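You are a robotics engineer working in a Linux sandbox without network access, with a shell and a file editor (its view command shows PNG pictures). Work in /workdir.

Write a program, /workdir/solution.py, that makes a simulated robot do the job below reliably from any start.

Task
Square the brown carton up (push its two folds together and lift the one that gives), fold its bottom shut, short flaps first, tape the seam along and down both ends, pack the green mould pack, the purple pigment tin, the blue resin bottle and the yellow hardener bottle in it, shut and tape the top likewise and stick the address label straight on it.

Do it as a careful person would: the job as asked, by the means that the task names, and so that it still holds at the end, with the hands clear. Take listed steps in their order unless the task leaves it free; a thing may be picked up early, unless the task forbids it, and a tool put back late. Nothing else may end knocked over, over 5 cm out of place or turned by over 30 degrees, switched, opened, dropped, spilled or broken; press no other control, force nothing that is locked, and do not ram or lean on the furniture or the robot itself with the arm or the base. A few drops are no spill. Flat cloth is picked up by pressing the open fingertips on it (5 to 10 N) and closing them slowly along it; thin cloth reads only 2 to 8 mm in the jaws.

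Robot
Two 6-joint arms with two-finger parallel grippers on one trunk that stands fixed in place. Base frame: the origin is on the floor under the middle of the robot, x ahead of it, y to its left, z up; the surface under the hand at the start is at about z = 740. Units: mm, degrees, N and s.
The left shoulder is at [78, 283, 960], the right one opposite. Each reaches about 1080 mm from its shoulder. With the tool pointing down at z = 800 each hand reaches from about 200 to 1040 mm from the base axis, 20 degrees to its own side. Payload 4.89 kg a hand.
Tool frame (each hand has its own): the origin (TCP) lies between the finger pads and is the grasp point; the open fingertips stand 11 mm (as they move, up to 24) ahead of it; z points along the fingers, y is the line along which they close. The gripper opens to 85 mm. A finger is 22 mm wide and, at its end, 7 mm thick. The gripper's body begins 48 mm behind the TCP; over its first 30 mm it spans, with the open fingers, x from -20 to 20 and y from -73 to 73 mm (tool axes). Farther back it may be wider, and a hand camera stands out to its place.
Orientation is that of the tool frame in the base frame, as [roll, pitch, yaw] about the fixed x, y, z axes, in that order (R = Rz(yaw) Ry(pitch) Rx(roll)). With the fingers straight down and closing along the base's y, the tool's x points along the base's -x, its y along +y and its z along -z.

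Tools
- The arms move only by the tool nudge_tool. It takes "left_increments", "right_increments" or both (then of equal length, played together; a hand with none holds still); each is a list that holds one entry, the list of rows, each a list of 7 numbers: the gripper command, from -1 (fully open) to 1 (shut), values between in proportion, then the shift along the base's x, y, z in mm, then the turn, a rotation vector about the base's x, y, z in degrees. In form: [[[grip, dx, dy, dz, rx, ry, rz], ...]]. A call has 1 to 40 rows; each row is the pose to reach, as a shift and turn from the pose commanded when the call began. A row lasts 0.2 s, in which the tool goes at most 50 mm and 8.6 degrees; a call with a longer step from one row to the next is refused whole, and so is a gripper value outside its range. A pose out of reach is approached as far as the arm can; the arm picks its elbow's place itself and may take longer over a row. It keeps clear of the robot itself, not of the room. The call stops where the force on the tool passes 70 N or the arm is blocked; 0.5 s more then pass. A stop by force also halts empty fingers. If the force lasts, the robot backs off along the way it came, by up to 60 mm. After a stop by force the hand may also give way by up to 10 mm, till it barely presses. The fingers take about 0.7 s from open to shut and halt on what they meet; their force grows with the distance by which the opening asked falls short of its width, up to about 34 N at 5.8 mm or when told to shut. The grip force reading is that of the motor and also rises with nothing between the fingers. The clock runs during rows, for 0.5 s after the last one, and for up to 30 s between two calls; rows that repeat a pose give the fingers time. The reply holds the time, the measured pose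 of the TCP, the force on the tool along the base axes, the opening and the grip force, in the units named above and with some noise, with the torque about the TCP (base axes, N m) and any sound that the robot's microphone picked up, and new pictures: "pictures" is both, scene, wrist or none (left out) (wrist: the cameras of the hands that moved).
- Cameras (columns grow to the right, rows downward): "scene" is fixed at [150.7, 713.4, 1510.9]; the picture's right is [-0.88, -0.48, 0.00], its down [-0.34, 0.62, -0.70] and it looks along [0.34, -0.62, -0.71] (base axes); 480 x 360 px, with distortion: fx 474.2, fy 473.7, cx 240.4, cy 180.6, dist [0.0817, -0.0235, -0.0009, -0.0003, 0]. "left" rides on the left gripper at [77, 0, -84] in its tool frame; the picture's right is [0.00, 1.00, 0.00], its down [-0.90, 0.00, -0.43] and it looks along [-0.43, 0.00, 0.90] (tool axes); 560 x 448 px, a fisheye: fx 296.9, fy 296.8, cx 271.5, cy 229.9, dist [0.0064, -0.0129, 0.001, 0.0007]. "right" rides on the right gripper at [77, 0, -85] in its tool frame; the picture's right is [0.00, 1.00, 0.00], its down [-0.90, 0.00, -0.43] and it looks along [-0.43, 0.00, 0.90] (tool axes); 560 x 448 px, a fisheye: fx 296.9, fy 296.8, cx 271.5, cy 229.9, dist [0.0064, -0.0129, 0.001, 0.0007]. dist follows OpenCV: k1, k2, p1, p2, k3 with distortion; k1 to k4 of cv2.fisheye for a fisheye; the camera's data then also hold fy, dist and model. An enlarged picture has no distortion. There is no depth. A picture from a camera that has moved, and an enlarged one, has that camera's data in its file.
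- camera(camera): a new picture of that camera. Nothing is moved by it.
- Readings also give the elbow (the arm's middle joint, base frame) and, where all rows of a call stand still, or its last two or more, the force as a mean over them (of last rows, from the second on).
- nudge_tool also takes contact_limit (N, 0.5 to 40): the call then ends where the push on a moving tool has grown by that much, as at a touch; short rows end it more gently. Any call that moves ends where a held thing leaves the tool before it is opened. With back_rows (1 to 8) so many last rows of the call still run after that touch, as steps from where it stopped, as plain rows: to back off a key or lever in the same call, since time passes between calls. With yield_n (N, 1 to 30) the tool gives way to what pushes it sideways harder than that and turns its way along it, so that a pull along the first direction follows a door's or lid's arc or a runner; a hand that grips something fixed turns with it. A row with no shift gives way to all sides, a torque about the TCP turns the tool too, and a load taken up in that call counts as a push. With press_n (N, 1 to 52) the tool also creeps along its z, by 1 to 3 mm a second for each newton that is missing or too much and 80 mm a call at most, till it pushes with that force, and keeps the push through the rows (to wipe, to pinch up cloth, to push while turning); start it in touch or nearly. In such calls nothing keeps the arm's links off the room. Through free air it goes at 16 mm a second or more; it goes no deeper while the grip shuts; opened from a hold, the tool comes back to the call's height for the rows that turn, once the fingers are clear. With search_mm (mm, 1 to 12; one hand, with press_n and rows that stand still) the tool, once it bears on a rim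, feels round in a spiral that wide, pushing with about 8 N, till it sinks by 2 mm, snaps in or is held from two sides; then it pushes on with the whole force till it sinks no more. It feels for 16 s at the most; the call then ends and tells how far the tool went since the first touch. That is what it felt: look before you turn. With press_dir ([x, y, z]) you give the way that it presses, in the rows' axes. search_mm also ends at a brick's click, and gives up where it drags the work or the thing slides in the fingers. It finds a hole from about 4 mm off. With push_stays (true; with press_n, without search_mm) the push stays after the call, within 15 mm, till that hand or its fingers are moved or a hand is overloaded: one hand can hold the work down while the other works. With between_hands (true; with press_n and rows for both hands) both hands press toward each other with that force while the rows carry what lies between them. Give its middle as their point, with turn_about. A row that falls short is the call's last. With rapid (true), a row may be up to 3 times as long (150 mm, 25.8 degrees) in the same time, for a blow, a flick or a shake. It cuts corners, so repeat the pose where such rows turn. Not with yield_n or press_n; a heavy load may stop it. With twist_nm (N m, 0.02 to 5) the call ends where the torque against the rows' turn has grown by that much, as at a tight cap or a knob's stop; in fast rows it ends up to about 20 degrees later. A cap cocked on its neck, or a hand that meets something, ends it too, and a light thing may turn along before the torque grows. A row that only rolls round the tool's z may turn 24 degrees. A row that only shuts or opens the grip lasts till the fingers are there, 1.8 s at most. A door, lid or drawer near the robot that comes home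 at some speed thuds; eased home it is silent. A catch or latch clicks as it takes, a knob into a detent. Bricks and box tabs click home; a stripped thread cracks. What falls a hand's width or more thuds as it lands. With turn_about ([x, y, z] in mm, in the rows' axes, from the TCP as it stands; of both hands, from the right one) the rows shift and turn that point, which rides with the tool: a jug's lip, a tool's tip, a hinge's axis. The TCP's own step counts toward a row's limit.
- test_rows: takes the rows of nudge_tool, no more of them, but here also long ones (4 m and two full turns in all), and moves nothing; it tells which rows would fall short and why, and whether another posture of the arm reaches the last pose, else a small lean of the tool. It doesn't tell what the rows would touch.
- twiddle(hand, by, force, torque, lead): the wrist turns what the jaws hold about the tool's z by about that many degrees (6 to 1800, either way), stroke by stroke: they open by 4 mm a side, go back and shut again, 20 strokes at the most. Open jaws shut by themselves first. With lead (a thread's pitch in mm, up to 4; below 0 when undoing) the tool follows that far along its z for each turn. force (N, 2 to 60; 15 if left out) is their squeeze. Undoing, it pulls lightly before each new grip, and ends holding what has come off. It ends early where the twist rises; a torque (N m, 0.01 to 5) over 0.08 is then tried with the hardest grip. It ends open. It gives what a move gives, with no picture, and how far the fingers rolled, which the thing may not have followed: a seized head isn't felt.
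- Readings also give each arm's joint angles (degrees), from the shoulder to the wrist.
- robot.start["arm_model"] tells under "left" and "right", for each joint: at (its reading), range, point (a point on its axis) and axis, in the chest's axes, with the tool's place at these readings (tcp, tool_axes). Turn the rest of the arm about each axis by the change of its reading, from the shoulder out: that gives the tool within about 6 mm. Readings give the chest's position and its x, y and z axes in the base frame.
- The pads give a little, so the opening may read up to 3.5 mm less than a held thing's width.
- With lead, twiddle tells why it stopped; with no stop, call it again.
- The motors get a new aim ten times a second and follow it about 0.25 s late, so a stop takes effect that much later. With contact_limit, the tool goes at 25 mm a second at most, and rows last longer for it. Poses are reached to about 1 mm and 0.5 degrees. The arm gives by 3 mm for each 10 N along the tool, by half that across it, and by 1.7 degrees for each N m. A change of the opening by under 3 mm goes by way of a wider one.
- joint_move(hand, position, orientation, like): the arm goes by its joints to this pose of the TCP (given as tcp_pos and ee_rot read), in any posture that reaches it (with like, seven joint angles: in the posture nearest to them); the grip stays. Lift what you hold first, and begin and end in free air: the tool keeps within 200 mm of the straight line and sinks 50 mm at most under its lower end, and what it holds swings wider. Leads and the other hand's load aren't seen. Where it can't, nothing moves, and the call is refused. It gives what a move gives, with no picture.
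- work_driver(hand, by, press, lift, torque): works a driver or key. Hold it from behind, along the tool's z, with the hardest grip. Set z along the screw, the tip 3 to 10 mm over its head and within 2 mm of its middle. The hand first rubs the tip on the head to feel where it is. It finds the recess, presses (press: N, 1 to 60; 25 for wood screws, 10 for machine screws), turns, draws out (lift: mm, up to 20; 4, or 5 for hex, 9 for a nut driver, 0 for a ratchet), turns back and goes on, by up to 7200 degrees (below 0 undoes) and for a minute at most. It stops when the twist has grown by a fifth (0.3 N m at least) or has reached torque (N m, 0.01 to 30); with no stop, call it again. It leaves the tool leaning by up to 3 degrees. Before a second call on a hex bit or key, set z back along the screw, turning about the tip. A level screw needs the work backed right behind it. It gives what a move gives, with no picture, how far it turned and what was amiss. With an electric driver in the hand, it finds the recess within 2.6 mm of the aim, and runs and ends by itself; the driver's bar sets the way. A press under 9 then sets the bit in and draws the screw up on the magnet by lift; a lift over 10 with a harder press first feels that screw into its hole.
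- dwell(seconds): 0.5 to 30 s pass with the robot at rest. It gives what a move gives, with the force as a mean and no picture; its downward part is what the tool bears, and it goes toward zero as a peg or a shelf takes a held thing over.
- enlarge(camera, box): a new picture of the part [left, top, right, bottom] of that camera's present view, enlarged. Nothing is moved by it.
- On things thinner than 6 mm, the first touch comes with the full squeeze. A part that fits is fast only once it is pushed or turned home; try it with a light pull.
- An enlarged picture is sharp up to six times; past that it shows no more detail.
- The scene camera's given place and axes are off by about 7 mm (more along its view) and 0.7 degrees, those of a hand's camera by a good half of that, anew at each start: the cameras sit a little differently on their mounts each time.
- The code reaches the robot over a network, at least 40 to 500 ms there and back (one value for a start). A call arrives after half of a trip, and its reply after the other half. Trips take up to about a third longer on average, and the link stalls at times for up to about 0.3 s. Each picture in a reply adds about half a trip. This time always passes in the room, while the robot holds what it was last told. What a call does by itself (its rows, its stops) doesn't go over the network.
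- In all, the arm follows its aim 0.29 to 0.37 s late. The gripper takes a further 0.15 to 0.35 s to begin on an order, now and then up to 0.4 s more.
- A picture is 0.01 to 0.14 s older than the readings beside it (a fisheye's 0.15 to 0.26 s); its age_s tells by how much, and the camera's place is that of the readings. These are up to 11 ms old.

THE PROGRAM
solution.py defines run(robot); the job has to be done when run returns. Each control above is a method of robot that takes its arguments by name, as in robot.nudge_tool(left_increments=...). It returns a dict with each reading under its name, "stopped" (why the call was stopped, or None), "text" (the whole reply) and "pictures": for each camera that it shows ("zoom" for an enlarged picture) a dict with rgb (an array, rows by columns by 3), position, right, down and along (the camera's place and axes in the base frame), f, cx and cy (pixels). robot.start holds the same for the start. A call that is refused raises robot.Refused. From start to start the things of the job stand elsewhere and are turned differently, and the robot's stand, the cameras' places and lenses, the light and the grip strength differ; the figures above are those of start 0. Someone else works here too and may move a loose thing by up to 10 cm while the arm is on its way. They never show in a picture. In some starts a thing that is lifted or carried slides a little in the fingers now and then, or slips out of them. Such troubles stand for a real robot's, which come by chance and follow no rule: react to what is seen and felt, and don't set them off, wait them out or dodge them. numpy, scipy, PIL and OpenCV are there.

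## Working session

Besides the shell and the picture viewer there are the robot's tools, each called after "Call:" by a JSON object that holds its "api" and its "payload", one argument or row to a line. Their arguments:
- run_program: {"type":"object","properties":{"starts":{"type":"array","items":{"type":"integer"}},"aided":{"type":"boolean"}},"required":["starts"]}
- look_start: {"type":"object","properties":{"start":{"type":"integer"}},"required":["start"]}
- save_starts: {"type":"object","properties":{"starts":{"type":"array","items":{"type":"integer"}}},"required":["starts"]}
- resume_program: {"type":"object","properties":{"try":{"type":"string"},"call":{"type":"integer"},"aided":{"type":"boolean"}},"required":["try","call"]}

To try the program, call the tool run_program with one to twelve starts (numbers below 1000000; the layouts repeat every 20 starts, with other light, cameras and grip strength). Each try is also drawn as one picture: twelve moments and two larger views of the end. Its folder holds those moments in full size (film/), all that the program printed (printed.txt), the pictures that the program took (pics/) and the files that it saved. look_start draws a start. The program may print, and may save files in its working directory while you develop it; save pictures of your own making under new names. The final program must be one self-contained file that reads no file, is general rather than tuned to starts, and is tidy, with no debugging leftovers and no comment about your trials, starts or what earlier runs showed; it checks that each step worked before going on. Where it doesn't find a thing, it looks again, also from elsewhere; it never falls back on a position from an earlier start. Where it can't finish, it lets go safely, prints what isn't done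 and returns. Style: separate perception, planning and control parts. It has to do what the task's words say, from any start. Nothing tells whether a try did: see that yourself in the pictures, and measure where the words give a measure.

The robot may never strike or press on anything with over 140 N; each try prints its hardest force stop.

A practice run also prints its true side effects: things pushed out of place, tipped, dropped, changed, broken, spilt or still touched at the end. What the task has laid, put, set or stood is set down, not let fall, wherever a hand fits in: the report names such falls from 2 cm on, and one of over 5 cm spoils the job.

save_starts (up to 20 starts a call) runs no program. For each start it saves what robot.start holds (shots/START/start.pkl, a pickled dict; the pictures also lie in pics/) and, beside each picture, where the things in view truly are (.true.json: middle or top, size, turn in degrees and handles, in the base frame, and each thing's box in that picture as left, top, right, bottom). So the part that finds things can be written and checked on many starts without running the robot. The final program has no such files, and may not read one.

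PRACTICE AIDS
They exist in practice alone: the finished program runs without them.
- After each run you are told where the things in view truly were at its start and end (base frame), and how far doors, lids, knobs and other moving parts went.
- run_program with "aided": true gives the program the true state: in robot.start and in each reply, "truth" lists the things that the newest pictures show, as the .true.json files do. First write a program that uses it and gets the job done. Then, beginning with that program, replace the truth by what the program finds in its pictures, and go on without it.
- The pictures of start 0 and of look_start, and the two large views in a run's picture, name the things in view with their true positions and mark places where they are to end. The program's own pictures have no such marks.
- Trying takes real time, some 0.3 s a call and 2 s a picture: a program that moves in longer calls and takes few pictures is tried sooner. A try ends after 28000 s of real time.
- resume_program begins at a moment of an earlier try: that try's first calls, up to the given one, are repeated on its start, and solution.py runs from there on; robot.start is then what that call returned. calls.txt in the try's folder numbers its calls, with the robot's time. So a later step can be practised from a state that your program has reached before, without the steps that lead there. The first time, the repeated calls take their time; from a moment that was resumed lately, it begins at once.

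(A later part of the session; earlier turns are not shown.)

```bash
cd /workdir; cat dev.py fake.py lg.sh ed.py sn.py; grep -h -B3 -A3 "OVERRULED" runs/046_start*/log.txt | cut -c1-220 | head -100
```

```text
"""dev harness: logs every call, keeps pictures with the truth, lets the truth overrule wrong perception"""
import sys,time,pickle,traceback,os
import work
from work import *
np.set_printoptions(precision=1,suppress=True,linewidth=200)
LOG=None; TR={}; STATE=dict(n=0,step='',job=None)
def log(*a):
    global LOG
    LOG=LOG or open('log.txt','w'); print(*a,file=LOG,flush=True)
def carton_truth(T):
    o=[]
    for t in T:
        if t['name']=='brown carton': o.append('C%s y%.0f t%.0f'%(np.array(t['centre']),t['yaw'],t['tilt']))
        elif 'brown carton' in t['name'] and 'now' in t: o.append('%s=%.0f'%(''.join(w[:2] for w in t['name'].split()[2:]),t['now']))
    return ' '.join(sorted(o))
def slim(b):
    return b and dict(flat=b.flat,gun=b.gun,label=b.label,goods={i.name:f for i,f in b.goods.items()},carton=b.carton,taken={str(t) for t in b.taken})
class Spy:
    def __init__(s,robot): s.r=robot; s.start=robot.start; s.Refused=robot.Refused; s.keep(robot.start,'start')
    def keep(s,r,where):
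        job=STATE['job']; T=r.get('truth') or []
        for t in T:
            old=TR.get(t['name'])
            if old and 'centre' in t and 'brown' not in t['name'] and (norm(vec(*old['centre'])-t['centre'])>4 or abs(old.get('tilt',0)-t.get('tilt',0))>5): log('   ** moved',t['name'],old['centre'],'->',t['centre'],'yaw',old.get('yaw'),t.get('yaw'),'tilt',t.get('tilt'))
            TR[t['name']]=t
        STATE['seen']={t['name']:t for t in T}
        if T: log('   truth',carton_truth(T))
        o=dict(r); o['pictures']={k:{**p,'rgb':cv2.imencode('.png',p['rgb'])[1]} for k,p in r['pictures'].items()}
        os.makedirs('snaps',exist_ok=True)
        pickle.dump(dict(reply=o,where=where,step=STATE['step'],bench=job and slim(job.bench),loads=job and dict(job.arms.loads),cameras=job and job.lookout.cameras),open('snaps/%03d.pkl'%STATE['n'],'wb'))
    def __getattr__(s,name):
        def call(**k):
            aim=dict(STATE['job'].arms.aim); r=getattr(s.r,name)(**k); STATE['n']+=1
            def e(h): return 'e%s'%(np.array(r[h+'_tcp_pos'])-aim[h].p-k[h+'_increments'][0][-1][1:4]).round(1) if h+'_increments' in k and not r['stopped'] else ''
            st=[f for f in traceback.extract_stack() if f.filename.endswith('work.py') and f.name not in('follow','move','<lambda>','run')]
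            where='.'.join(f.name for f in st[-4:])+':%d'%max([f.lineno for f in st[-2:]] or [0])
            hs=[h for h in HANDS if h+'_increments' in k] or HANDS
            log('%d t%.0f %s'%(STATE['n'],r['clock'],where),*['%s%s%s F%s o%.1f'%(h[0],np.array(r[h+'_tcp_pos']).round().astype(int),e(h),np.array(r.get(h+'_mean force',r[h+'_ft_force'])),r[h+'_opening']) for h in hs],
                ('STOP '+r['stopped'][:70]) if r['stopped'] else '',('HEARD '+r['heard']) if r.get('heard') else '','UNREACH '+r['text'][-300:] if 'out of reach' in r['text'] else '')
            if r.get('pictures'): s.keep(r,where)
            return r
        return call
def true_pose(bench,thing,T):
    if thing=='gun': t=T.get('red tape gun'); return t and Frame(t['centre'],rz(t['yaw']))
    if thing=='label': t=T.get('address label'); return t and on_table(*t['centre'][:2],t['yaw']+90)
    if thing in GOODS:
        t=T.get(thing.name)
        return None if not t or t.get('tilt',0)>15 else on_table(*t['centre'][:2],bench.goods[thing].yaw+wrap(t['yaw']-bench.goods[thing].yaw,90)*thing.square,bench.floors(vec(*t['centre']))[0])
    t=T.get('brown carton')
    if t is None: return None
    if bench.carton is None: return on_table(*t['centre'][:2],t['yaw']+90)@Frame((0,-62,0))
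    return true_carton(bench.carton,t).frame
def true_carton(c,t):
    k=min((1,3),key=lambda k:norm(c.wall(k)@(1.75,0,0)-t['centre'])); w=c.wall(k)
    if abs(w.R[2,0])<.5: yaw=wrap(t['yaw']-heading(w.R[:,0]),90) if abs(w.R[2,1])<.5 else 0
    else: yaw=wrap(t['yaw']-heading(w.R[:,1]),90)
    c=c.changed(frame=moved(c.frame,(0,0,yaw)))
    return c.changed(frame=c.frame+(t['centre']-c.wall(k)@(1.75,0,0))*(1,1,0))
def install(overrule):
    find=Lookout.find
    def find2(s,thing,pictures):
        t0=time.process_time(); got=find(s,thing,pictures); true=true_pose(s.bench,thing,STATE['seen']); known=s.bench.pose(thing)
        def err(a,b): return 'None' if a is None or b is None else '%s %.1f'%((a.p-b.p)[:2],wrap(rotvec(a.R@b.R.T)[2],90)*(thing not in GOODS[1:]))
        log('   find',thing,'got-true',err(got,true),'| known-true',err(known,true),'| got-known',err(got,known),'%.1fs'%(time.process_time()-t0))
        if overrule and true is not None and (got is None or norm((got.p-true.p)[:2])>5): log('   !! OVERRULED'); return true
        return got
    Lookout.find=find2
    fa=Lookout.find_anywhere
    def fa2(s,thing,pictures):
        got=fa(s,thing,pictures); t=STATE['seen'].get('red tape gun' if thing=='gun' else str(thing),{})
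        if thing in GOODS or thing=='gun': log('   anywhere',thing,got and ((thing.middle(got) if thing in GOODS else got.p),'axis',got.R[:,2]*10,'yaw %.0f'%got.yaw),'true',[t.get(k) for k in('centre','yaw','tilt')])
        return got
    Lookout.find_anywhere=fa2
    li=Lookout.look_inside
    def li2(s,hand):
        r=li(s,hand); c=true_pose(s.bench,'carton',STATE['seen']) or s.bench.carton.frame
        log('   inside',[str(i) for i in r],*['%s%s t%.0f'%(i.colour,c.inverse()@t['centre'],t.get('tilt',0)) for i in GOODS for t in [STATE['seen'].get(i.name)] if t and (s.bench.inside(i))],
            *['HELD %s%s t%.0f'%(i.colour,s.arms.pose(hand).inverse()@t['centre']-goods_grip(i,i.tilt).inverse()@i.middle(Frame()),t.get('tilt',0)) for i in GOODS for t in [STATE['seen'].get(i.name)] if t and i in s.bench.taken])
        return r
    Lookout.look_inside=li2
    def wrapf(name,fmt):
        f=getattr(work,name)
        def g(*a,**k):
            r=f(*a,**k); log('   '+name,fmt(r,*a)); return r
        setattr(work,name,g)
    wrapf('place_carton',lambda r,*a:'%s yaw %.1f score %.2f upper %s'%(r[0].frame.p,r[0].frame.yaw,r[1],r[0].upper))
    wrapf('find_skew',lambda r,*a:'%s yaw %.1f skew %.1f score %.2f'%(r[0].frame.p,r[0].frame.yaw,r[0].skew,r[1]))
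    wrapf('find_tape',lambda r,*a:r)
    wrapf('find_grip',lambda r,*a:r and '%s %.1f'%(r.p,rotvec(r.R@leaning(0).T)[1]))
    wrapf('find_stuck_label',lambda r,p,place:r and '%s %.1f'%(place.inverse()@r.p,wrap(r.yaw-place.yaw,180)))
    ap=Job.approach
    def approach(s,thing,*a):
        m=ap(s,thing,*a); log('   approached',thing,'margin %.0f'%m.margin); return m
    Job.approach=approach
def play(robot,overrule=True,first=0,last=99,state=None,patch=None):
    install(overrule); robot=Spy(robot); job=STATE['job']=Job(robot)
    if patch: patch(job)
    if state:
        S=pickle.load(open(state,'rb')); b=S['bench']; names={i.name:i for i in GOODS}
        b.goods={names[i.name]:f for i,f in b.goods.items()}; b.taken={names.get(str(t),t) for t in b.taken}; b.packed={names[i.name] for i in getattr(b,'packed',())}
        job.bench=job.lookout.bench=b; job.lookout.cameras=S['cameras']; vars(job).update(S['job']); job.arms.openings=S['openings']; job.arms.settle(HANDS,hold=3); first=S['k']
    for k,(name,step) in list(enumerate(job.steps()))[first:last]:
        STATE['step']=name; log('=====',k,name,'after call',STATE['n'])
        if job.bench:
            job.bench.fixed[0].view.results={}
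            pickle.dump(dict(k=k,bench=job.bench,cameras=job.lookout.cameras,openings=job.arms.openings,job={a:v for a,v in vars(job).items() if a not in('arms','lookout','bench')}),open('state%d.pkl'%k,'wb'))
        try: step()
        except Exception as e:
            log('FAILED',name,repr(e),traceback.format_exc()); print('FAILED',name,repr(e)[:200]); break
    else: print('ALL DONE')
    print('clock',job.arms.reply['clock'],'calls',STATE['n'])
    try: job.lookout.snap(HANDS); job.arms.let_go()
    except Exception: pass
"""dry run of the control code on a kinematic stand-in"""
import sys,time,pickle; sys.path.insert(0,'/workdir')
import work
from work import *
from tb import true_bench,why
from scipy.spatial.transform import Rotation
class Robot:
    def dwell(s,seconds): s.t+=seconds; return s.last
    class Refused(Exception): pass
    def __init__(s,n):
        s.start=pickle.load(open(f'/workdir/shots/{n}/start.pkl','rb')); s.P={h:tool_pose(s.start,h) for h in HANDS}; s.w={h:85 for h in HANDS}; s.t=0; s.n=0; s.pics=0
    def nudge_tool(s,pictures=None,contact_limit=None,**k):
        s.n+=1
        for key,rows in k.items():
            h=key.split('_')[0]; rows=np.array(rows[0]); assert 1<=len(rows)<=40
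            prev=np.zeros(7)
            for r in rows:
                assert norm(r[1:4]-prev[1:4])<=50 and Frame(R=turn(r[4:])).apart(Frame(R=turn(prev[4:])))[1]<=8.6; prev=r
            s.P[h]=Frame(s.P[h].p+r[1:4],turn(r[4:])@s.P[h].R); s.w[h]=max((1-r[0])*42.5,0); s.pics+=bool(pictures)
        s.t+=len(rows)*.2+.8
        o={'stopped':'touch' if contact_limit==3 and len(rows)==6 else None,'text':'','heard':'snap','pictures':{}}
        for h in HANDS: o.update({h+'_tcp_pos':s.P[h].p,h+'_ee_rot':Rotation.from_matrix(s.P[h].R).as_euler('xyz',degrees=True),h+'_opening':s.w[h],h+'_ft_force':[0,0,12 if s.w[h]>40 else 0]})
        s.last=o; return o
def soft(c,m):
    if not c and 'room' in m: print('   !!',m)
work.require=soft
def bench_of(n):
    try:
        b=pickle.load(open(f'/workdir/v/bench{n}.pkl','rb')); b.goods={it:b.goods[it.name] for it in GOODS}; b.packed=set(); return b
    except FileNotFoundError: return true_bench(n)
g0=Job.grasp
def go(n):
    r=Robot(n); b=bench_of(n)
    def survey(s): s.bench=b; s.arms.move({h:[p] for h,p in plan_survey(vec(0,0,0))[-1].items()}); return b
    Lookout.survey=survey; Lookout.refresh=lambda s,p:None; Lookout.find_anywhere=lambda s,t,p:s.bench.pose(t); Lookout.find=lambda s,t,p:s.bench.pose(t); Lookout.snap=lambda s,h:(s.arms.settle(h,pictures='wrist'),[None])[1]
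    work.find_skew=lambda p,c:(c,1); work.find_flaps=lambda p,c,w:c; work.place_carton=lambda p,c,*a:(c,1); work.find_tape=lambda p,c:[1,1,1]
    work.find_grip=lambda *a:USUAL_GRIP; work.find_stuck_label=lambda p,pl:pl
    Arms.width=lambda s,h:s.want if s.reply[h+'_opening']<1 else s.reply[h+'_opening']; g=Job.grasp
    def grasp(s,t,p,w,*l): s.arms.want=w; return g0(s,t,p,w,*l)
    Job.grasp=grasp; Arms.want=85; Job.start_opening=lambda s,m:([s.arms.move(m[k]) for k in('down','squeeze','open')],6)[1]
    Roller.bear=lambda s,st,t:s.roll([st],3)
    Arms.touch=lambda s,h,by,l=3:s.shift(h,unit(by)*8)
    job=Job(r); t=time.time(); out=[]
    ap=Job.approach
    def approach(s,thing,*a):
        m=ap(s,thing,*a); out.append('%s%.0f'%(str(thing)[:2],m.margin))
        if m.margin<5: print('   ',thing,why(m,s.bench.obstacles(thing)),s.bench.pose(thing).p,s.top_spot.p)
        return m
    Job.approach=approach
    try:
        for name,step in job.steps(): step(); out.append('|')
    except Failed as e:
        import traceback; out.append('FAILED %s: %s %s'%(name,e,[f.name+':%d'%f.lineno for f in traceback.extract_tb(e.__traceback__)][1:]))
    Job.approach=ap
    print(n,*['%.0f,%.0f,%.0f'%(*p.p[:2],p.yaw) for p in (job.bottom_spot,job.top_spot) if p],'sim %.0f calls %d pics %d cpu %.0f'%(r.t,r.n,r.pics,time.time()-t),' '.join(out),flush=True); return job
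if __name__=='__main__':
    for n in sys.argv[1:]: go(int(n))
#!/bin/bash
# lg.sh RUN FROM TO : compact log between two call numbers
awk -v a=$2 -v b=$3 '/^[0-9]+ t/{n=$1} n>=a&&n<=b' runs/$1/log.txt | grep -v "travel:\|snap.settle\|   truth $\|^  File\|^    [a-z~^]" | sed -E 's/^([0-9]+ t[0-9]+) ([a-z_]+\.)*([a-z_]+\.[a-z_]+:[0-9]+)/\1 \3/; s/stopped in row ([0-9]+) \((.)[a-z]+ hand\): the (.{12}).{0,34}/\1\2 \3/; s/ +/ /g; s/\[ /[/g; s/ ..tofl=-?0//g; s/ ..bofl=-?0//g' | cut -c1-${4:-170}
def sub(f,a,b,n=1):
    s=open(f).read(); assert s.count(a)>=1,(f,a); assert n==0 or s.count(a)==n,(f,a,s.count(a)); open(f,'w').write(s.replace(a,b))
def between(f,a,b,new):
    s=open(f).read(); assert s.count(a)==1,(a,s.count(a)); i=s.index(a); j=s.index(b,i+1) if b else len(s); open(f,'w').write(s[:i]+new+s[j:])
"""load snaps of a run"""
import pickle,sys,glob
from work import *
from sv import save,tile
np.set_printoptions(precision=2,suppress=True,linewidth=200)
def snap(run,n):
    S=pickle.load(open(f'/workdir/runs/{run}/snaps/{n:03d}.pkl','rb')); r=S['reply']
    for p in r['pictures'].values(): p['rgb']=cv2.imdecode(p['rgb'],1)
    S['pics']=(S['cameras'] or Cameras()).pictures(r,S['loads']); S['T']={t['name']:t for t in r.get('truth') or []}
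    return S
def snaps(run,where=''):
    for f in sorted(glob.glob(f'/workdir/runs/{run}/snaps/*.pkl')):
        S=pickle.load(open(f,'rb'))
        if where in S['where']+' '+S['step']: yield f.split('/')[-3],int(f[-7:-4])
def bright(im): return np.clip(im*(150/np.percentile(im,80)),0,255)
if __name__=='__main__':
    run=sys.argv[1]; ims=[]
    for n in sys.argv[2:]:
        h=n[-1] if n[-1] in 'lr' else ''
        for p in snap(run,int(n.rstrip('lr')))['pics']:
            if p.hand.startswith(h):
                im=bright(p.rgb).astype(np.uint8); cv2.putText(im,n.rstrip('lr')+p.hand[0],(5,20),0,.7,(255,255,0),2); ims.append(im)
    save('v/a.png',tile(ims,min(len(ims),3 if len(ims)!=4 else 2)))
   truth C[492.  90. 742.] y-89 t0 babofl=0 batofl=0 bawa=99 lebofl=0 letofl=0 lewa=81 ribofl=-0 riwa=81
   place_carton [491.5  70.7 808.5] yaw 90.9 score 0.33 upper [0. 0. 0. 0.]
   find carton got-true [ -0.5 -20.4] -0.1 | known-true [ -2.  -11.1] -1.0 | got-known [ 1.5 -9.3] 0.9 0.9s
   !! OVERRULED
93 t243 carry.approach.go_to.travel:328 l[482 240 908]e[ 0.  -2.3 -0. ] F[0.3 0.  0.1] o60.2 r[488 -59 908]e[ 0.7  1.6 -0.3] F[ 0.3 -0.2  0. ] o60.1   
94 t244 approach.in_place.snap.settle:179 l[482 240 908]e[-0.1 -2.5 -0.2] F[-0.1  0.  -0.1] o60.2 r[488 -59 908]e[ 0.2  1.6 -0. ] F[-0.   0.1 -0.1] o60.1   
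   truth C[492.  90. 742.] y-89 t0 babofl=0 batofl=0 bawa=99 lebofl=0 letofl=0 lewa=81 ribofl=-0 ritofl=-0 riwa=81
   place_carton [490.   75.6 808.5] yaw 90.9 score 0.25 upper [0. 0. 0. 0.]
   find carton got-true [ -2.  -15.5] -0.1 | known-true [0. 0.] 0.0 | got-known [ -2.  -15.5] -0.1 0.7s
   !! OVERRULED
   approached carton margin 18
95 t246 stand_up.carry_through.carry:554 l[482 222 819]e[-1.1 -1.3  0.3] F[ 0.2 -0.3  0.3] o60.2 r[488 -40 819]e[0.1 1.7 0.4] F[-1.1 -0.3 -0.5] o60.1   
96 t248 stand_up.carry_through.carry:554 l[483 207 818]e[ 0.2  3.7 -0. ] F[-0.5 14.  -0.6] o60.8 r[487 -24 819]e[ 0.3 -2.6  0.5] F[  1.  -13.7   1.1] o60.7   
--
   truth C[509. 146. 856.] y165 t90 babofl=0 bawa=93 frbofl=0 frtofl=-0 lebofl=0 lewa=87 ribofl=-0 riwa=87
   place_carton [489.   85.7 856. ] yaw -15.2 score 0.41 upper [0. 0. 0. 0.]
   find carton got-true [-2.7  4.2] -0.2 | known-true [-1.7 -1.5] 0.0 | got-known [-1.   5.7] -0.2 0.8s
   !! OVERRULED
===== 3 fold its bottom shut after call 112
113 t290 fold.approach.go_to.travel:328 l[ 363  115 1042]e[-0.4 -1.   0. ] F[-0.2  0.1  0. ] o14.0 r[ 621   47 1043]e[ 1.  -0.2  0.4] F[ 0.5 -0.8  0.1] o14.0   
114 t291 approach.in_place.snap.settle:179 l[ 363  115 1042]e[-0.3 -1.   0.1] F[-0.  -0.1 -0.1] o14.0 r[ 621   47 1043]e[1.1 0.1 0.5] F[ 0.  -0.1  0. ] o14.0   
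--
   truth C[467.  12. 742.] y-91 t0 babofl=0 batofl=0 bawa=97 lebofl=0 letofl=0 lewa=83 ribofl=-0 ritofl=-0 riwa=83
   place_carton [465.9  -1.  808.5] yaw 88.9 score 0.39 upper [0. 0. 0. 0.]
   find carton got-true [ -1.  -11.9] -0.1 | known-true [-2.  -5.9] 1.0 | got-known [ 0.9 -6. ] -1.1 0.9s
   !! OVERRULED
79 t236 carry.approach.go_to.travel:328 l[461 164 909]e[-1.6  2.2  0.6] F[-0.5  0.5  0.4] o60.5 r[ 458 -139  909]e[0.1 1.6 1.1] F[ 0.4 -0.1  0.2] o59.9   
80 t236 approach.in_place.snap.settle:179 l[461 164 909]e[-2.1  2.   0.3] F[ 0.1 -0.1  0.4] o60.5 r[ 457 -139  910]e[-0.1  1.5  1.2] F[0.  0.2 0.2] o59.9   
   truth babofl=0 batofl=0 bawa=97 lebofl=0 letofl=0 lewa=83 ribofl=-0 ritofl=-0 riwa=83
--
   truth C[467.  12. 742.] y-91 t0 babofl=0 batofl=0 bawa=97 lebofl=0 letofl=0 lewa=83 ribofl=-0 ritofl=-0 riwa=83
   place_carton [465.7  -0.1 808.5] yaw 89.1 score 0.39 upper [0. 0. 0. 0.]
   find carton got-true [ -1.2 -11. ] 0.1 | known-true [0. 0.] 0.0 | got-known [ -1.2 -11. ] 0.1 0.9s
   !! OVERRULED
83 t244 carry.approach.go_to.travel:328 l[463 162 909]e[ 0.4 -0.7  0.9] F[-0.7 -0.5 -0.1] o60.2 r[ 457 -140  907]e[-0.4  0.  -1.7] F[-0.2  0.4  0.3] o60.1   
   approached carton margin 34
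84 t246 stand_up.carry_through.carry:554 l[464 142 819]e[ 1.3 -1.6  1.1] F[-0.2  0.  -0.2] o60.2 r[ 457 -122  818]e[-1.2 -1.2 -0.4] F[-0.6  0.5 -0.6] o60.1   
--
   truth C[398.   7. 856.] y-89 t90 babofl=0 batofl=0 bawa=93 frbofl=0 frtofl=0 lebofl=0 lewa=87 ribofl=-0 riwa=87
   place_carton [461.8   2.3 856. ] yaw 90.8 score 0.45 upper [0. 0. 0. 0.]
   find carton got-true [-3.  -5.9] -0.2 | known-true [-2.2 -3.7] -1.0 | got-known [-0.7 -2.2] 0.8 0.6s
   !! OVERRULED
   approached carton margin 45
95 t272 stand_up.carry_through.carry:554 l[358   6 869]e[-1.9 -1.   0.8] F[ 0.4 -0.1  0.2] o60.5 r[564   6 870]e[-0.2 -0.6  1.8] F[-0.4  0.3 -0.3] o60.0   
96 t274 stand_up.carry_through.carry:554 l[376   6 867]e[-3.8 -0.6 -1.2] F[-10.4   0.4   1.7] o60.9 r[548   6 871]e[ 2.7 -0.7  3.1] F[10.1 -0.6 -0.3] o60.0   
--
   truth C[483.  70. 856.] y165 t90 babofl=-2 batofl=0 bawa=92 frbofl=-2 frtofl=-0 lebofl=96 lewa=88 riwa=88
   place_carton [461.9   9.5 856. ] yaw -15.7 score 0.39 upper [95.  0. 87.  0.]
   find carton got-true [-3.8  4. ] -0.7 | known-true [-3.6  0.5] -0.7 | got-known [-0.2  3.5] 0.0 0.7s
   !! OVERRULED
   approached carton margin 45
115 t328 shut.fold:585 l[490 106 971]e[-0.7 -1.1  0.1] F[0.  0.  0.5] o60.5 r[435 -97 970]e[ 1.5 -1.9 -0.3] F[-0.6  0.1 -0.4] o60.0   
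116 t331 shut.fold:585 l[476  53 962]e[1.3 3.7 1.5] F[2.5 5.6 2.6] o60.7 r[449 -40 962]e[-0.5 -1.9  1. ] F[-3.2 -4.8  2.4] o60.5   
--
   truth C[484.  68. 856.] y164 t90 babofl=49 bawa=93 frbofl=48 lebofl=96 lewa=87 ribofl=90 ritofl=-0 riwa=87
   place_carton [459.3   5.4 856. ] yaw -16.1 score 0.34 upper [95. 54. 87. 51.]
   find carton got-true [-6.3  1.5] -0.1 | known-true [-3.5  0.3] -0.3 | got-known [-2.7  1.3] 0.2 0.5s
   !! OVERRULED
   approached carton margin 38
133 t380 tape.lay_strip.hold_down:634 l[408  19 952]e[ 0.5 -0.9  0.7] F[0.  0.6 0. ] o84.9   
134 t381 tape.lay_strip.hold_down:634 l[408  19 950]e[ 1.3 -0.9  1.2] F[0.7 0.4 2.1] o70.3   
--
   place_carton [513.2  50.4 794.5] yaw 0.2 score 0.58 upper [  0. -57.   0. -59.]
   find carton got-true [1.2 1.1] 0.2 | known-true [1.5 0.9] 0.3 | got-known [-0.2  0.3] -0.1 0.3s
   find green mould pack got-true None | known-true [0.6 2.9] 1.4 | got-known None 0.0s
   !! OVERRULED
   find purple pigment tin got-true [0.4 3.2] 0.0 | known-true [0.2 1.7] 0.0 | got-known [0.2 1.5] 0.0 0.0s
   inside [] green[  2.  -37.3 -29.5] t0 purple[-58.   15.8 -30.5] t0 HELD blue[-0.9  0.1  0.7] t1
248 t638 stow.transfer.<genexpr>.set_down:396 r[507  84 902]e[3.6 0.2 0.8] F[ 0.1  0.4 -0.4] o37.1   
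--
   place_carton [514.6  31.3 794.5] yaw 1.8 score 0.59 upper [  0. -56.   0. -58.]
   find carton got-true [0.2 1. ] -0.2 | known-true [0.7 1. ] -0.1 | got-known [-0.5  0. ] -0.1 0.4s
   find green mould pack got-true None | known-true [-1.6  2.3] -0.6 | got-known None 0.1s
   !! OVERRULED
   find purple pigment tin got-true [-1.3  1.4] 0.0 | known-true [-1.   1.1] 0.0 | got-known [-0.2  0.2] 0.0 0.0s
   inside [] green[  1.4 -37.4 -29.5] t0 purple[-56.9  14.7 -30.5] t1 HELD blue[-0.6  0.1 -0. ] t0
246 t637 stow.transfer.<genexpr>.set_down:396 r[506  64 901]e[ 1.9 -0.2 -0.8] F[ 0.2  0.3 -0.7] o37.2   
```

```bash
cd /workdir; ./lg.sh 046_start0 78 112 200 | grep -v "^[0-9]* t" | cut -c1-190; echo; ./lg.sh 046_start1 66 130 200 | grep -v "^[0-9]* t" | cut -c1-190
```

```text
 find_skew [387.7 17.1 808.5] yaw 83.4 skew -1.0 score 0.43
===== 2 stand it bottom up after call 82
 place_carton [389.2 17. 808.5] yaw 86.2 score 0.38 upper [0. 0. 0. 0.]
 find carton got-true [-0.9 -1.1] 2.2 | known-true [-2.4 -1.1] -0.6 | got-known [1.5 -0. ] 2.9 0.6s
 approached carton margin 22
 place_carton [491.5 70.7 808.5] yaw 90.9 score 0.33 upper [0. 0. 0. 0.]
 find carton got-true [-0.5 -20.4] -0.1 | known-true [-2. -11.1] -1.0 | got-known [1.5 -9.3] 0.9 0.9s
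 !! OVERRULED
 place_carton [490. 75.6 808.5] yaw 90.9 score 0.25 upper [0. 0. 0. 0.]
 find carton got-true [-2. -15.5] -0.1 | known-true [0. 0.] 0.0 | got-known [-2. -15.5] -0.1 0.7s
 !! OVERRULED
 approached carton margin 18
 place_carton [488.8 83. 856. ] yaw 90.2 score 0.37 upper [0. 0. 0. 0.]
 find carton got-true [-1. 1.] 0.2 | known-true [0.2 -2. ] 0.0 | got-known [-1.2 3. ] 0.2 1.0s
 place_carton [487.8 83.3 856. ] yaw 89.4 score 0.41 upper [0. 0. 0. 0.]
 find carton got-true [-2. 1.3] -0.6 | known-true [-1. 1.] 0.2 | got-known [-1. 0.3] -0.8 0.5s
 approached carton margin 23
 place_carton [489. 85.7 856. ] yaw -15.2 score 0.41 upper [0. 0. 0. 0.]
 find carton got-true [-2.7 4.2] -0.2 | known-true [-1.7 -1.5] 0.0 | got-known [-1. 5.7] -0.2 0.8s
 !! OVERRULED
===== 3 fold its bottom shut after call 112

 find_skew [446.3 -50.6 808.5] yaw 89.9 skew 1.0 score 0.44
===== 2 stand it bottom up after call 68
 place_carton [447. -51.8 808.5] yaw 90.9 score 0.42 upper [0. 0. 0. 0.]
 find carton got-true None | known-true None | got-known [0.7 -1.2] 1.0 0.7s
 approached carton margin 28
 place_carton [465.9 -1. 808.5] yaw 88.9 score 0.39 upper [0. 0. 0. 0.]
 find carton got-true [-1. -11.9] -0.1 | known-true [-2. -5.9] 1.0 | got-known [0.9 -6. ] -1.1 0.9s
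 !! OVERRULED
 place_carton [466.2 4.1 808.5] yaw 88.1 score 0.31 upper [0. 0. 0. 0.]
 find carton got-true None | known-true None | got-known [-0.8 -6.7] -0.9 0.7s
 place_carton [465.7 -0.1 808.5] yaw 89.1 score 0.39 upper [0. 0. 0. 0.]
 find carton got-true [-1.2 -11. ] 0.1 | known-true [0. 0.] 0.0 | got-known [-1.2 -11. ] 0.1 0.9s
 !! OVERRULED
 approached carton margin 34
 place_carton [462.5 4.5 856. ] yaw 90.0 score 0.37 upper [0. 0. 0. 0.]
 find carton got-true [-2.2 -3.7] -1.0 | known-true [0.3 -3.2] -1.0 | got-known [-2.5 -0.5] 0.0 1.0s
 place_carton [461.8 2.3 856. ] yaw 90.8 score 0.45 upper [0. 0. 0. 0.]
 find carton got-true [-3. -5.9] -0.2 | known-true [-2.2 -3.7] -1.0 | got-known [-0.7 -2.2] 0.8 0.6s
 !! OVERRULED
 approached carton margin 45
 place_carton [466.5 5.4 856. ] yaw -16.9 score 0.38 upper [0. 0. 0. 0.]
 find carton got-true [-3.2 0.9] -1.9 | known-true [-4.7 0.5] 0.0 | got-known [1.5 0.4] -1.9 0.8s
===== 3 fold its bottom shut after call 102
 place_carton [466. 6.2 856. ] yaw -13.7 score 0.42 upper [0. 0. 0. 0.]
 find carton got-true [-3.7 1.6] 1.3 | known-true [-3.2 0.9] -1.9 | got-known [-0.5 0.7] 3.1 0.7s
 approached carton margin 26
 place_carton [462.4 5.7 856. ] yaw -15.5 score 0.39 upper [111. 0. 83. 0.]
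 place_carton [462.1 6. 856. ] yaw -15.7 score 0.42 upper [95. 0. 87. 0.]
 place_carton [461.9 9.5 856. ] yaw -15.7 score 0.39 upper [95. 0. 87. 0.]
 find carton got-true [-3.8 4. ] -0.7 | known-true [-3.6 0.5] -0.7 | got-known [-0.2 3.5] 0.0 0.7s
 !! OVERRULED
 approached carton margin 45
 place_carton [462.4 4.1 856. ] yaw -16.1 score 0.44 upper [95. 54. 87. 69.]
 place_carton [462.1 4.1 856. ] yaw -16.3 score 0.46 upper [95. 54. 87. 51.]
===== 4 tape its bottom after call 122
 find gun got-true [-0.3 2.3] 0.3 | known-true [-1. 1.5] 0.0 | got-known [0.7 0.8] 0.3 0.2s
 approached gun margin 26
 find gun got-true [-0.5 2.1] 0.3 | known-true [-1. 1.5] 0.0 | got-known [0.5 0.6] 0.3 0.2s
 ** moved red tape gun [538.0, 261.0, 769.0] -> [570.0, 264.0, 953.0] yaw -1.0 -1.0 tilt 22
 find_grip [-52.7 -19.4 -4.3] -37.2
```

```bash
cd /workdir; for r in 046_start0 046_start1 046_start2 046_start3; do echo $r; awk '/^[0-9]+ t/{n=$1; t=$2; w=$3} /^=====/{print} /truth.*(bawa|lewa|riwa)/{ if (match($0,/(bawa|lewa|riwa)=[-0-9]+/)) { s=substr($0,RSTART,RLENGTH); c=""; if (match($0,/C\[[^]]*\] y-?[0-9]+ t[0-9]+/)) c=substr($0,RSTART,RLENGTH); print n,t,s,c} }' runs/$r/log.txt | awk '/===== 1/{p=1} /===== 5/{p=0} p' | tr '\n' ';' | sed -E 's/ +/ /g'; echo; done; ./lg.sh 046_start0 74 93 200 | grep "^[0-9]* t"
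```

```text
046_start0
===== 1 square the carton up after call 58;60 t153 bawa=178 C[426. 125. 742.] y-96 t0;68 t168 bawa=178 C[400. 125. 742.] y-96 t0;70 t175 bawa=178 C[400. 125. 742.] y-96 t0;82 t209 bawa=90 C[390. 17. 742.] y-96 t0;===== 2 stand it bottom up after call 82;84 t224 bawa=90 C[390. 17. 742.] y-96 t0;92 t239 bawa=99 C[492. 90. 742.] y-89 t0;94 t244 bawa=99 C[492. 90. 742.] y-89 t0;102 t260 bawa=91 C[423. 82. 856.] y-90 t90;104 t268 bawa=91 C[423. 82. 856.] y-90 t90;112 t285 bawa=93 C[509. 146. 856.] y165 t90;===== 3 fold its bottom shut after call 112;114 t291 bawa=93 C[509. 146. 856.] y165 t90;122 t318 bawa=91 C[511. 146. 856.] y166 t90;124 t323 bawa=91 C[511. 146. 856.] y166 t90;132 t347 bawa=92 C[512. 150. 856.] y167 t90;===== 4 tape its bottom after call 132;134 t355 bawa=92 C[512. 150. 856.] y167 t90;136 t358 riwa=88 C[512. 150. 856.] y167 t90;140 t368 lewa=88 C[512. 150. 856.] y167 t90;142 t376 bawa=92 C[512. 150. 856.] y167 t90;185 t466 bawa=92 C[512. 151. 856.] y168 t90;
046_start1
===== 1 square the carton up after call 43;45 t132 bawa=178 ;54 t149 bawa=178 C[446. 58. 742.] y-90 t0;56 t157 bawa=178 C[446. 58. 742.] y-90 t0;68 t191 bawa=90 C[448. -53. 742.] y-90 t0;===== 2 stand it bottom up after call 68;70 t217 bawa=90 ;78 t232 bawa=97 C[467. 12. 742.] y-91 t0;80 t236 bawa=97 ;82 t240 bawa=97 C[467. 12. 742.] y-91 t0;92 t262 bawa=93 C[398. 7. 856.] y-89 t90;94 t269 bawa=93 C[398. 7. 856.] y-89 t90;102 t287 bawa=94 C[487. 69. 856.] y165 t90;===== 3 fold its bottom shut after call 102;104 t293 bawa=94 C[487. 69. 856.] y165 t90;112 t320 bawa=92 C[483. 70. 856.] y165 t90;114 t325 bawa=92 C[483. 70. 856.] y165 t90;122 t351 bawa=93 C[484. 68. 856.] y164 t90;===== 4 tape its bottom after call 122;124 t359 lewa=87 C[484. 68. 856.] y164 t90;126 t362 lewa=87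 C[484. 68. 856.] y164 t90;130 t372 lewa=87 C[484. 68. 856.] y164 t90;132 t377 bawa=93 C[484. 68. 856.] y164 t90;178 t477 lewa=87 C[483. 67. 856.] y165 t90;184 t492 bawa=93 C[483. 67. 856.] y165 t90;186 t496 bawa=93 C[483. 67. 856.] y165 t90;
046_start2
===== 1 square the carton up after call 43;45 t135 bawa=178 C[531. 69. 742.] y-175 t0;57 t169 bawa=91 C[420. 60. 742.] y-175 t0;===== 2 stand it bottom up after call 57;59 t188 bawa=91 ;67 t205 bawa=108 ;69 t210 bawa=108 ;71 t215 bawa=108 ;80 t235 bawa=92 C[404. 79. 856.] y-110 t90;82 t243 bawa=92 C[404. 79. 856.] y-110 t90;91 t261 bawa=90 C[463. 123. 856.] y-180 t90;===== 3 fold its bottom shut after call 91;93 t268 bawa=90 C[463. 123. 856.] y-180 t90;101 t298 bawa=90 C[462. 123. 856.] y-179 t90;103 t303 bawa=90 C[462. 123. 856.] y-179 t90;111 t329 bawa=91 C[462. 124. 856.] y-179 t90;===== 4 tape its bottom after call 111;113 t337 lewa=89 C[462. 124. 856.] y-179 t90;115 t340 lewa=89 C[462. 124. 856.] y-179 t90;119 t351 bawa=91 C[462. 124. 856.] y-179 t90;121 t358 bawa=91 C[462. 124. 856.] y-179 t90;168 t460 lewa=89 C[464. 125. 856.] y-179 t90;174 t475 bawa=91 C[464. 125. 856.] y-179 t90;176 t479 bawa=91 C[464. 125. 856.] y-179 t90;===== 10 pack the yellow hardener bottle after call 254;256 t656 lewa=89 C[512. 116. 792.] y0 t90;258 t659 riwa=89 C[512. 116. 792.] y0 t90;263 t671 bawa=91 C[512. 116. 792.] y0 t90;270 t686 bawa=91 C[512. 116. 792.] y0 t90;===== 11 fold its top shut after call 270;272 t696 bawa=91 C[512. 116. 792.] y0 t90;280 t725 bawa=91 C[514. 115. 792.] y-1 t90;282 t730 bawa=91 C[514. 115. 792.] y-1 t90;290 t758 bawa=91 C[512. 115. 792.] y0 t90;===== 12 tape its top after call 290;292 t766 lewa=89 C[512. 115. 792.] y0 t90;294 t769 lewa=89 C[512. 115. 792.] y0 t90;298 t780 lewa=89 C[512. 115. 792.] y0 t90;300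 t785 bawa=91 C[512. 115. 792.] y0 t90;345 t883 lewa=89 C[513. 115. 792.] y0 t90;351 t900 bawa=91 C[513. 115. 792.] y0 t90;353 t903 bawa=91 C[513. 115. 792.] y0 t90;===== 13 stick the label on after call 353;355 t907 bawa=91 C[513. 115. 792.] y0 t90;361 t920 bawa=91 C[513. 115. 792.] y0 t90;363 t923 bawa=91 C[513. 115. 792.] y0 t90;382 t959 bawa=91 C[512. 115. 792.] y0 t90;383 t961 bawa=91 C[512. 115. 792.] y0 t90;
046_start3
===== 1 square the carton up after call 28;30 t93 bawa=178 C[484. 70. 742.] y-93 t0;40 t112 bawa=178 C[485. 60. 742.] y-93 t0;42 t120 bawa=178 C[485. 60. 742.] y-93 t0;54 t155 bawa=91 C[478. -49. 742.] y-93 t0;===== 2 stand it bottom up after call 54;56 t182 bawa=91 C[478. -49. 742.] y-93 t0;64 t198 bawa=91 C[517. 6. 742.] y-90 t0;66 t203 bawa=91 C[517. 6. 742.] y-90 t0;74 t221 bawa=91 C[446. 5. 856.] y-89 t90;76 t227 bawa=91 C[446. 5. 856.] y-89 t90;84 t246 bawa=90 C[517. 71. 856.] y180 t90;===== 3 fold its bottom shut after call 84;86 t253 bawa=90 C[517. 71. 856.] y180 t90;94 t282 bawa=90 C[505. 71. 856.] y-179 t90;96 t288 bawa=90 C[505. 71. 856.] y-179 t90;105 t316 bawa=91 C[503. 80. 856.] y-179 t90;===== 4 tape its bottom after call 105;107 t324 lewa=89 C[503. 80. 856.] y-179 t90;109 t327 lewa=89 C[503. 80. 856.] y-179 t90;113 t338 bawa=91 C[503. 80. 856.] y-179 t90;115 t344 bawa=91 C[503. 80. 856.] y-179 t90;166 t457 lewa=89 C[504. 81. 856.] y-179 t90;172 t474 bawa=91 C[504. 81. 856.] y-179 t90;174 t478 bawa=91 C[504. 81. 856.] y-179 t90;===== 10 pack the yellow hardener bottle after call 252;254 t654 bawa=91 C[512. 97. 792.] y2 t90;256 t657 bawa=91 C[512. 97. 792.] y2 t90;261 t669 bawa=91 C[512. 97. 792.] y2 t90;268 t685 bawa=91 C[512. 97. 792.] y2 t90;===== 11 fold its top shut after call 268;270 t694 bawa=91 C[512. 97. 792.] y2 t90;278 t723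 bawa=91 C[511. 98. 792.] y1 t90;280 t728 bawa=91 C[511. 98. 792.] y1 t90;288 t756 bawa=91 C[511. 98. 792.] y2 t90;===== 12 tape its top after call 288;290 t764 lewa=89 C[511. 98. 792.] y2 t90;292 t767 lewa=89 C[511. 98. 792.] y2 t90;296 t778 lewa=89 C[511. 98. 792.] y2 t90;298 t784 bawa=91 C[511. 98. 792.] y2 t90;342 t882 lewa=89 C[513. 98. 792.] y2 t90;348 t898 bawa=91 C[513. 98. 792.] y2 t90;350 t901 bawa=91 C[513. 98. 792.] y2 t90;===== 13 stick the label on after call 350;352 t906 bawa=91 C[513. 98. 792.] y2 t90;358 t918 bawa=91 C[513. 98. 792.] y2 t90;360 t922 bawa=91 C[513. 98. 792.] y2 t90;379 t958 bawa=91 C[509. 97. 792.] y1 t90;380 t959 bawa=91 C[509. 97. 792.] y1 t90;
74 t185 square.start_opening:503 l[410 218 764]e[0.1 2.2 -0.7] F[0.9 6.7 0.2] o40.1 r[376 -113 832]e[0.3 -1.7 -0.4] F[-0.9 -5.8 0.9] o40.2 
75 t189 square:511 l[401 127 768]e[0.8 0.1 -0.5] F[-0.8 0.4 -0.8] o39.4 r[381 -69 891]e[0.4 0.5 2.4] F[0.2 -0.4 5.6] o40.2 
76 t192 square:512 l[414 256 990]e[0.6 0.5 1.1] F[0.4 -0.4 -1.5] o40.3 r[382 -62 889]e[0.6 0.7 3.3] F[-0.7 0.4 7. ] o40.2 
77 t194 square:513 l[414 256 989]e[0.3 0.3 0.4] F[0. -0.7 0.1] o40.3 r[386 -15 867]e[-0.2 -0. -0.2] F[-1.3 -1.1 1.5] o40.2 
78 t195 square:514 r[387 -5 859] F[-0.5 2. 2.3] o40.2 STOP 5r force on the
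79 t200 square.wait:515 l[414 256 989] F[-0. 0. 0.1] o40.3 r[387 -6 858] F[-0.1 -0.2 0.8] o40.2 
80 t203 square:516 l[414 256 989]e[0.4 0.3 0.4] F[0. 0.3 0.3] o40.3 r[376 -110 953]e[-0.5 -0.5 -1.7] F[0.1 0.3 0.8] o40.2 
 truth C[390. 17. 742.] y-96 t0 bawa=90 lewa=90 riwa=90
 truth C[390. 17. 742.] y-96 t0 bawa=90 lewa=90 riwa=90
85 t226 carry_through.carry:554 l[402 149 820]e[0.5 0.3 -0.1] F[0.3 0.2 -0.1] o60.3 r[371 -115 820]e[-0. -1.1 -0.4] F[-0.1 0.2 -0.2] o59.9 
86 t228 carry_through.carry:554 l[400 133 820]e[0.8 3.7 0.1] F[1.4 9.8 0.7] o60.7 r[373 -97 819]e[-0.1 -2.5 -1.2] F[-1.1 -10. -0.4] o60.9 
87 t232 carry_through.carry:554 l[488 196 827]e[-0.3 3.3 0.3] F[-1.2 10.1 -0.3] o60.7 r[489 -36 825]e[0.8 -3.1 -1.1] F[0.4 -10. -0.6] o60.3 
88 t234 carry_through.carry:554 l[488 196 821] F[0.4 6.9 0.6] o60.3 r[489 -35 820] F[-0.5 -7.3 -0.8] o60.3 STOP 4l force on the
89 t235 carry_through.carry:554 l[489 214 820]e[0.6 -2.7 -0.3] F[0.2 0.2 -0.7] o60.3 r[488 -53 820]e[-0.8 2.3 -0.6] F[-0.7 -0.2 0.6] o59.8 
90 t236 carry_through.carry:554 l[490 234 930]e[1.2 -2.6 0.2] F[0. -0.6 -0.3] o60.3 r[488 -74 930]e[-0.1 2.1 -0.4] F[-0.1 -0.2 0. ] o59.8 
 truth C[492. 90. 742.] y-89 t0 bawa=99 lewa=81 riwa=81
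```

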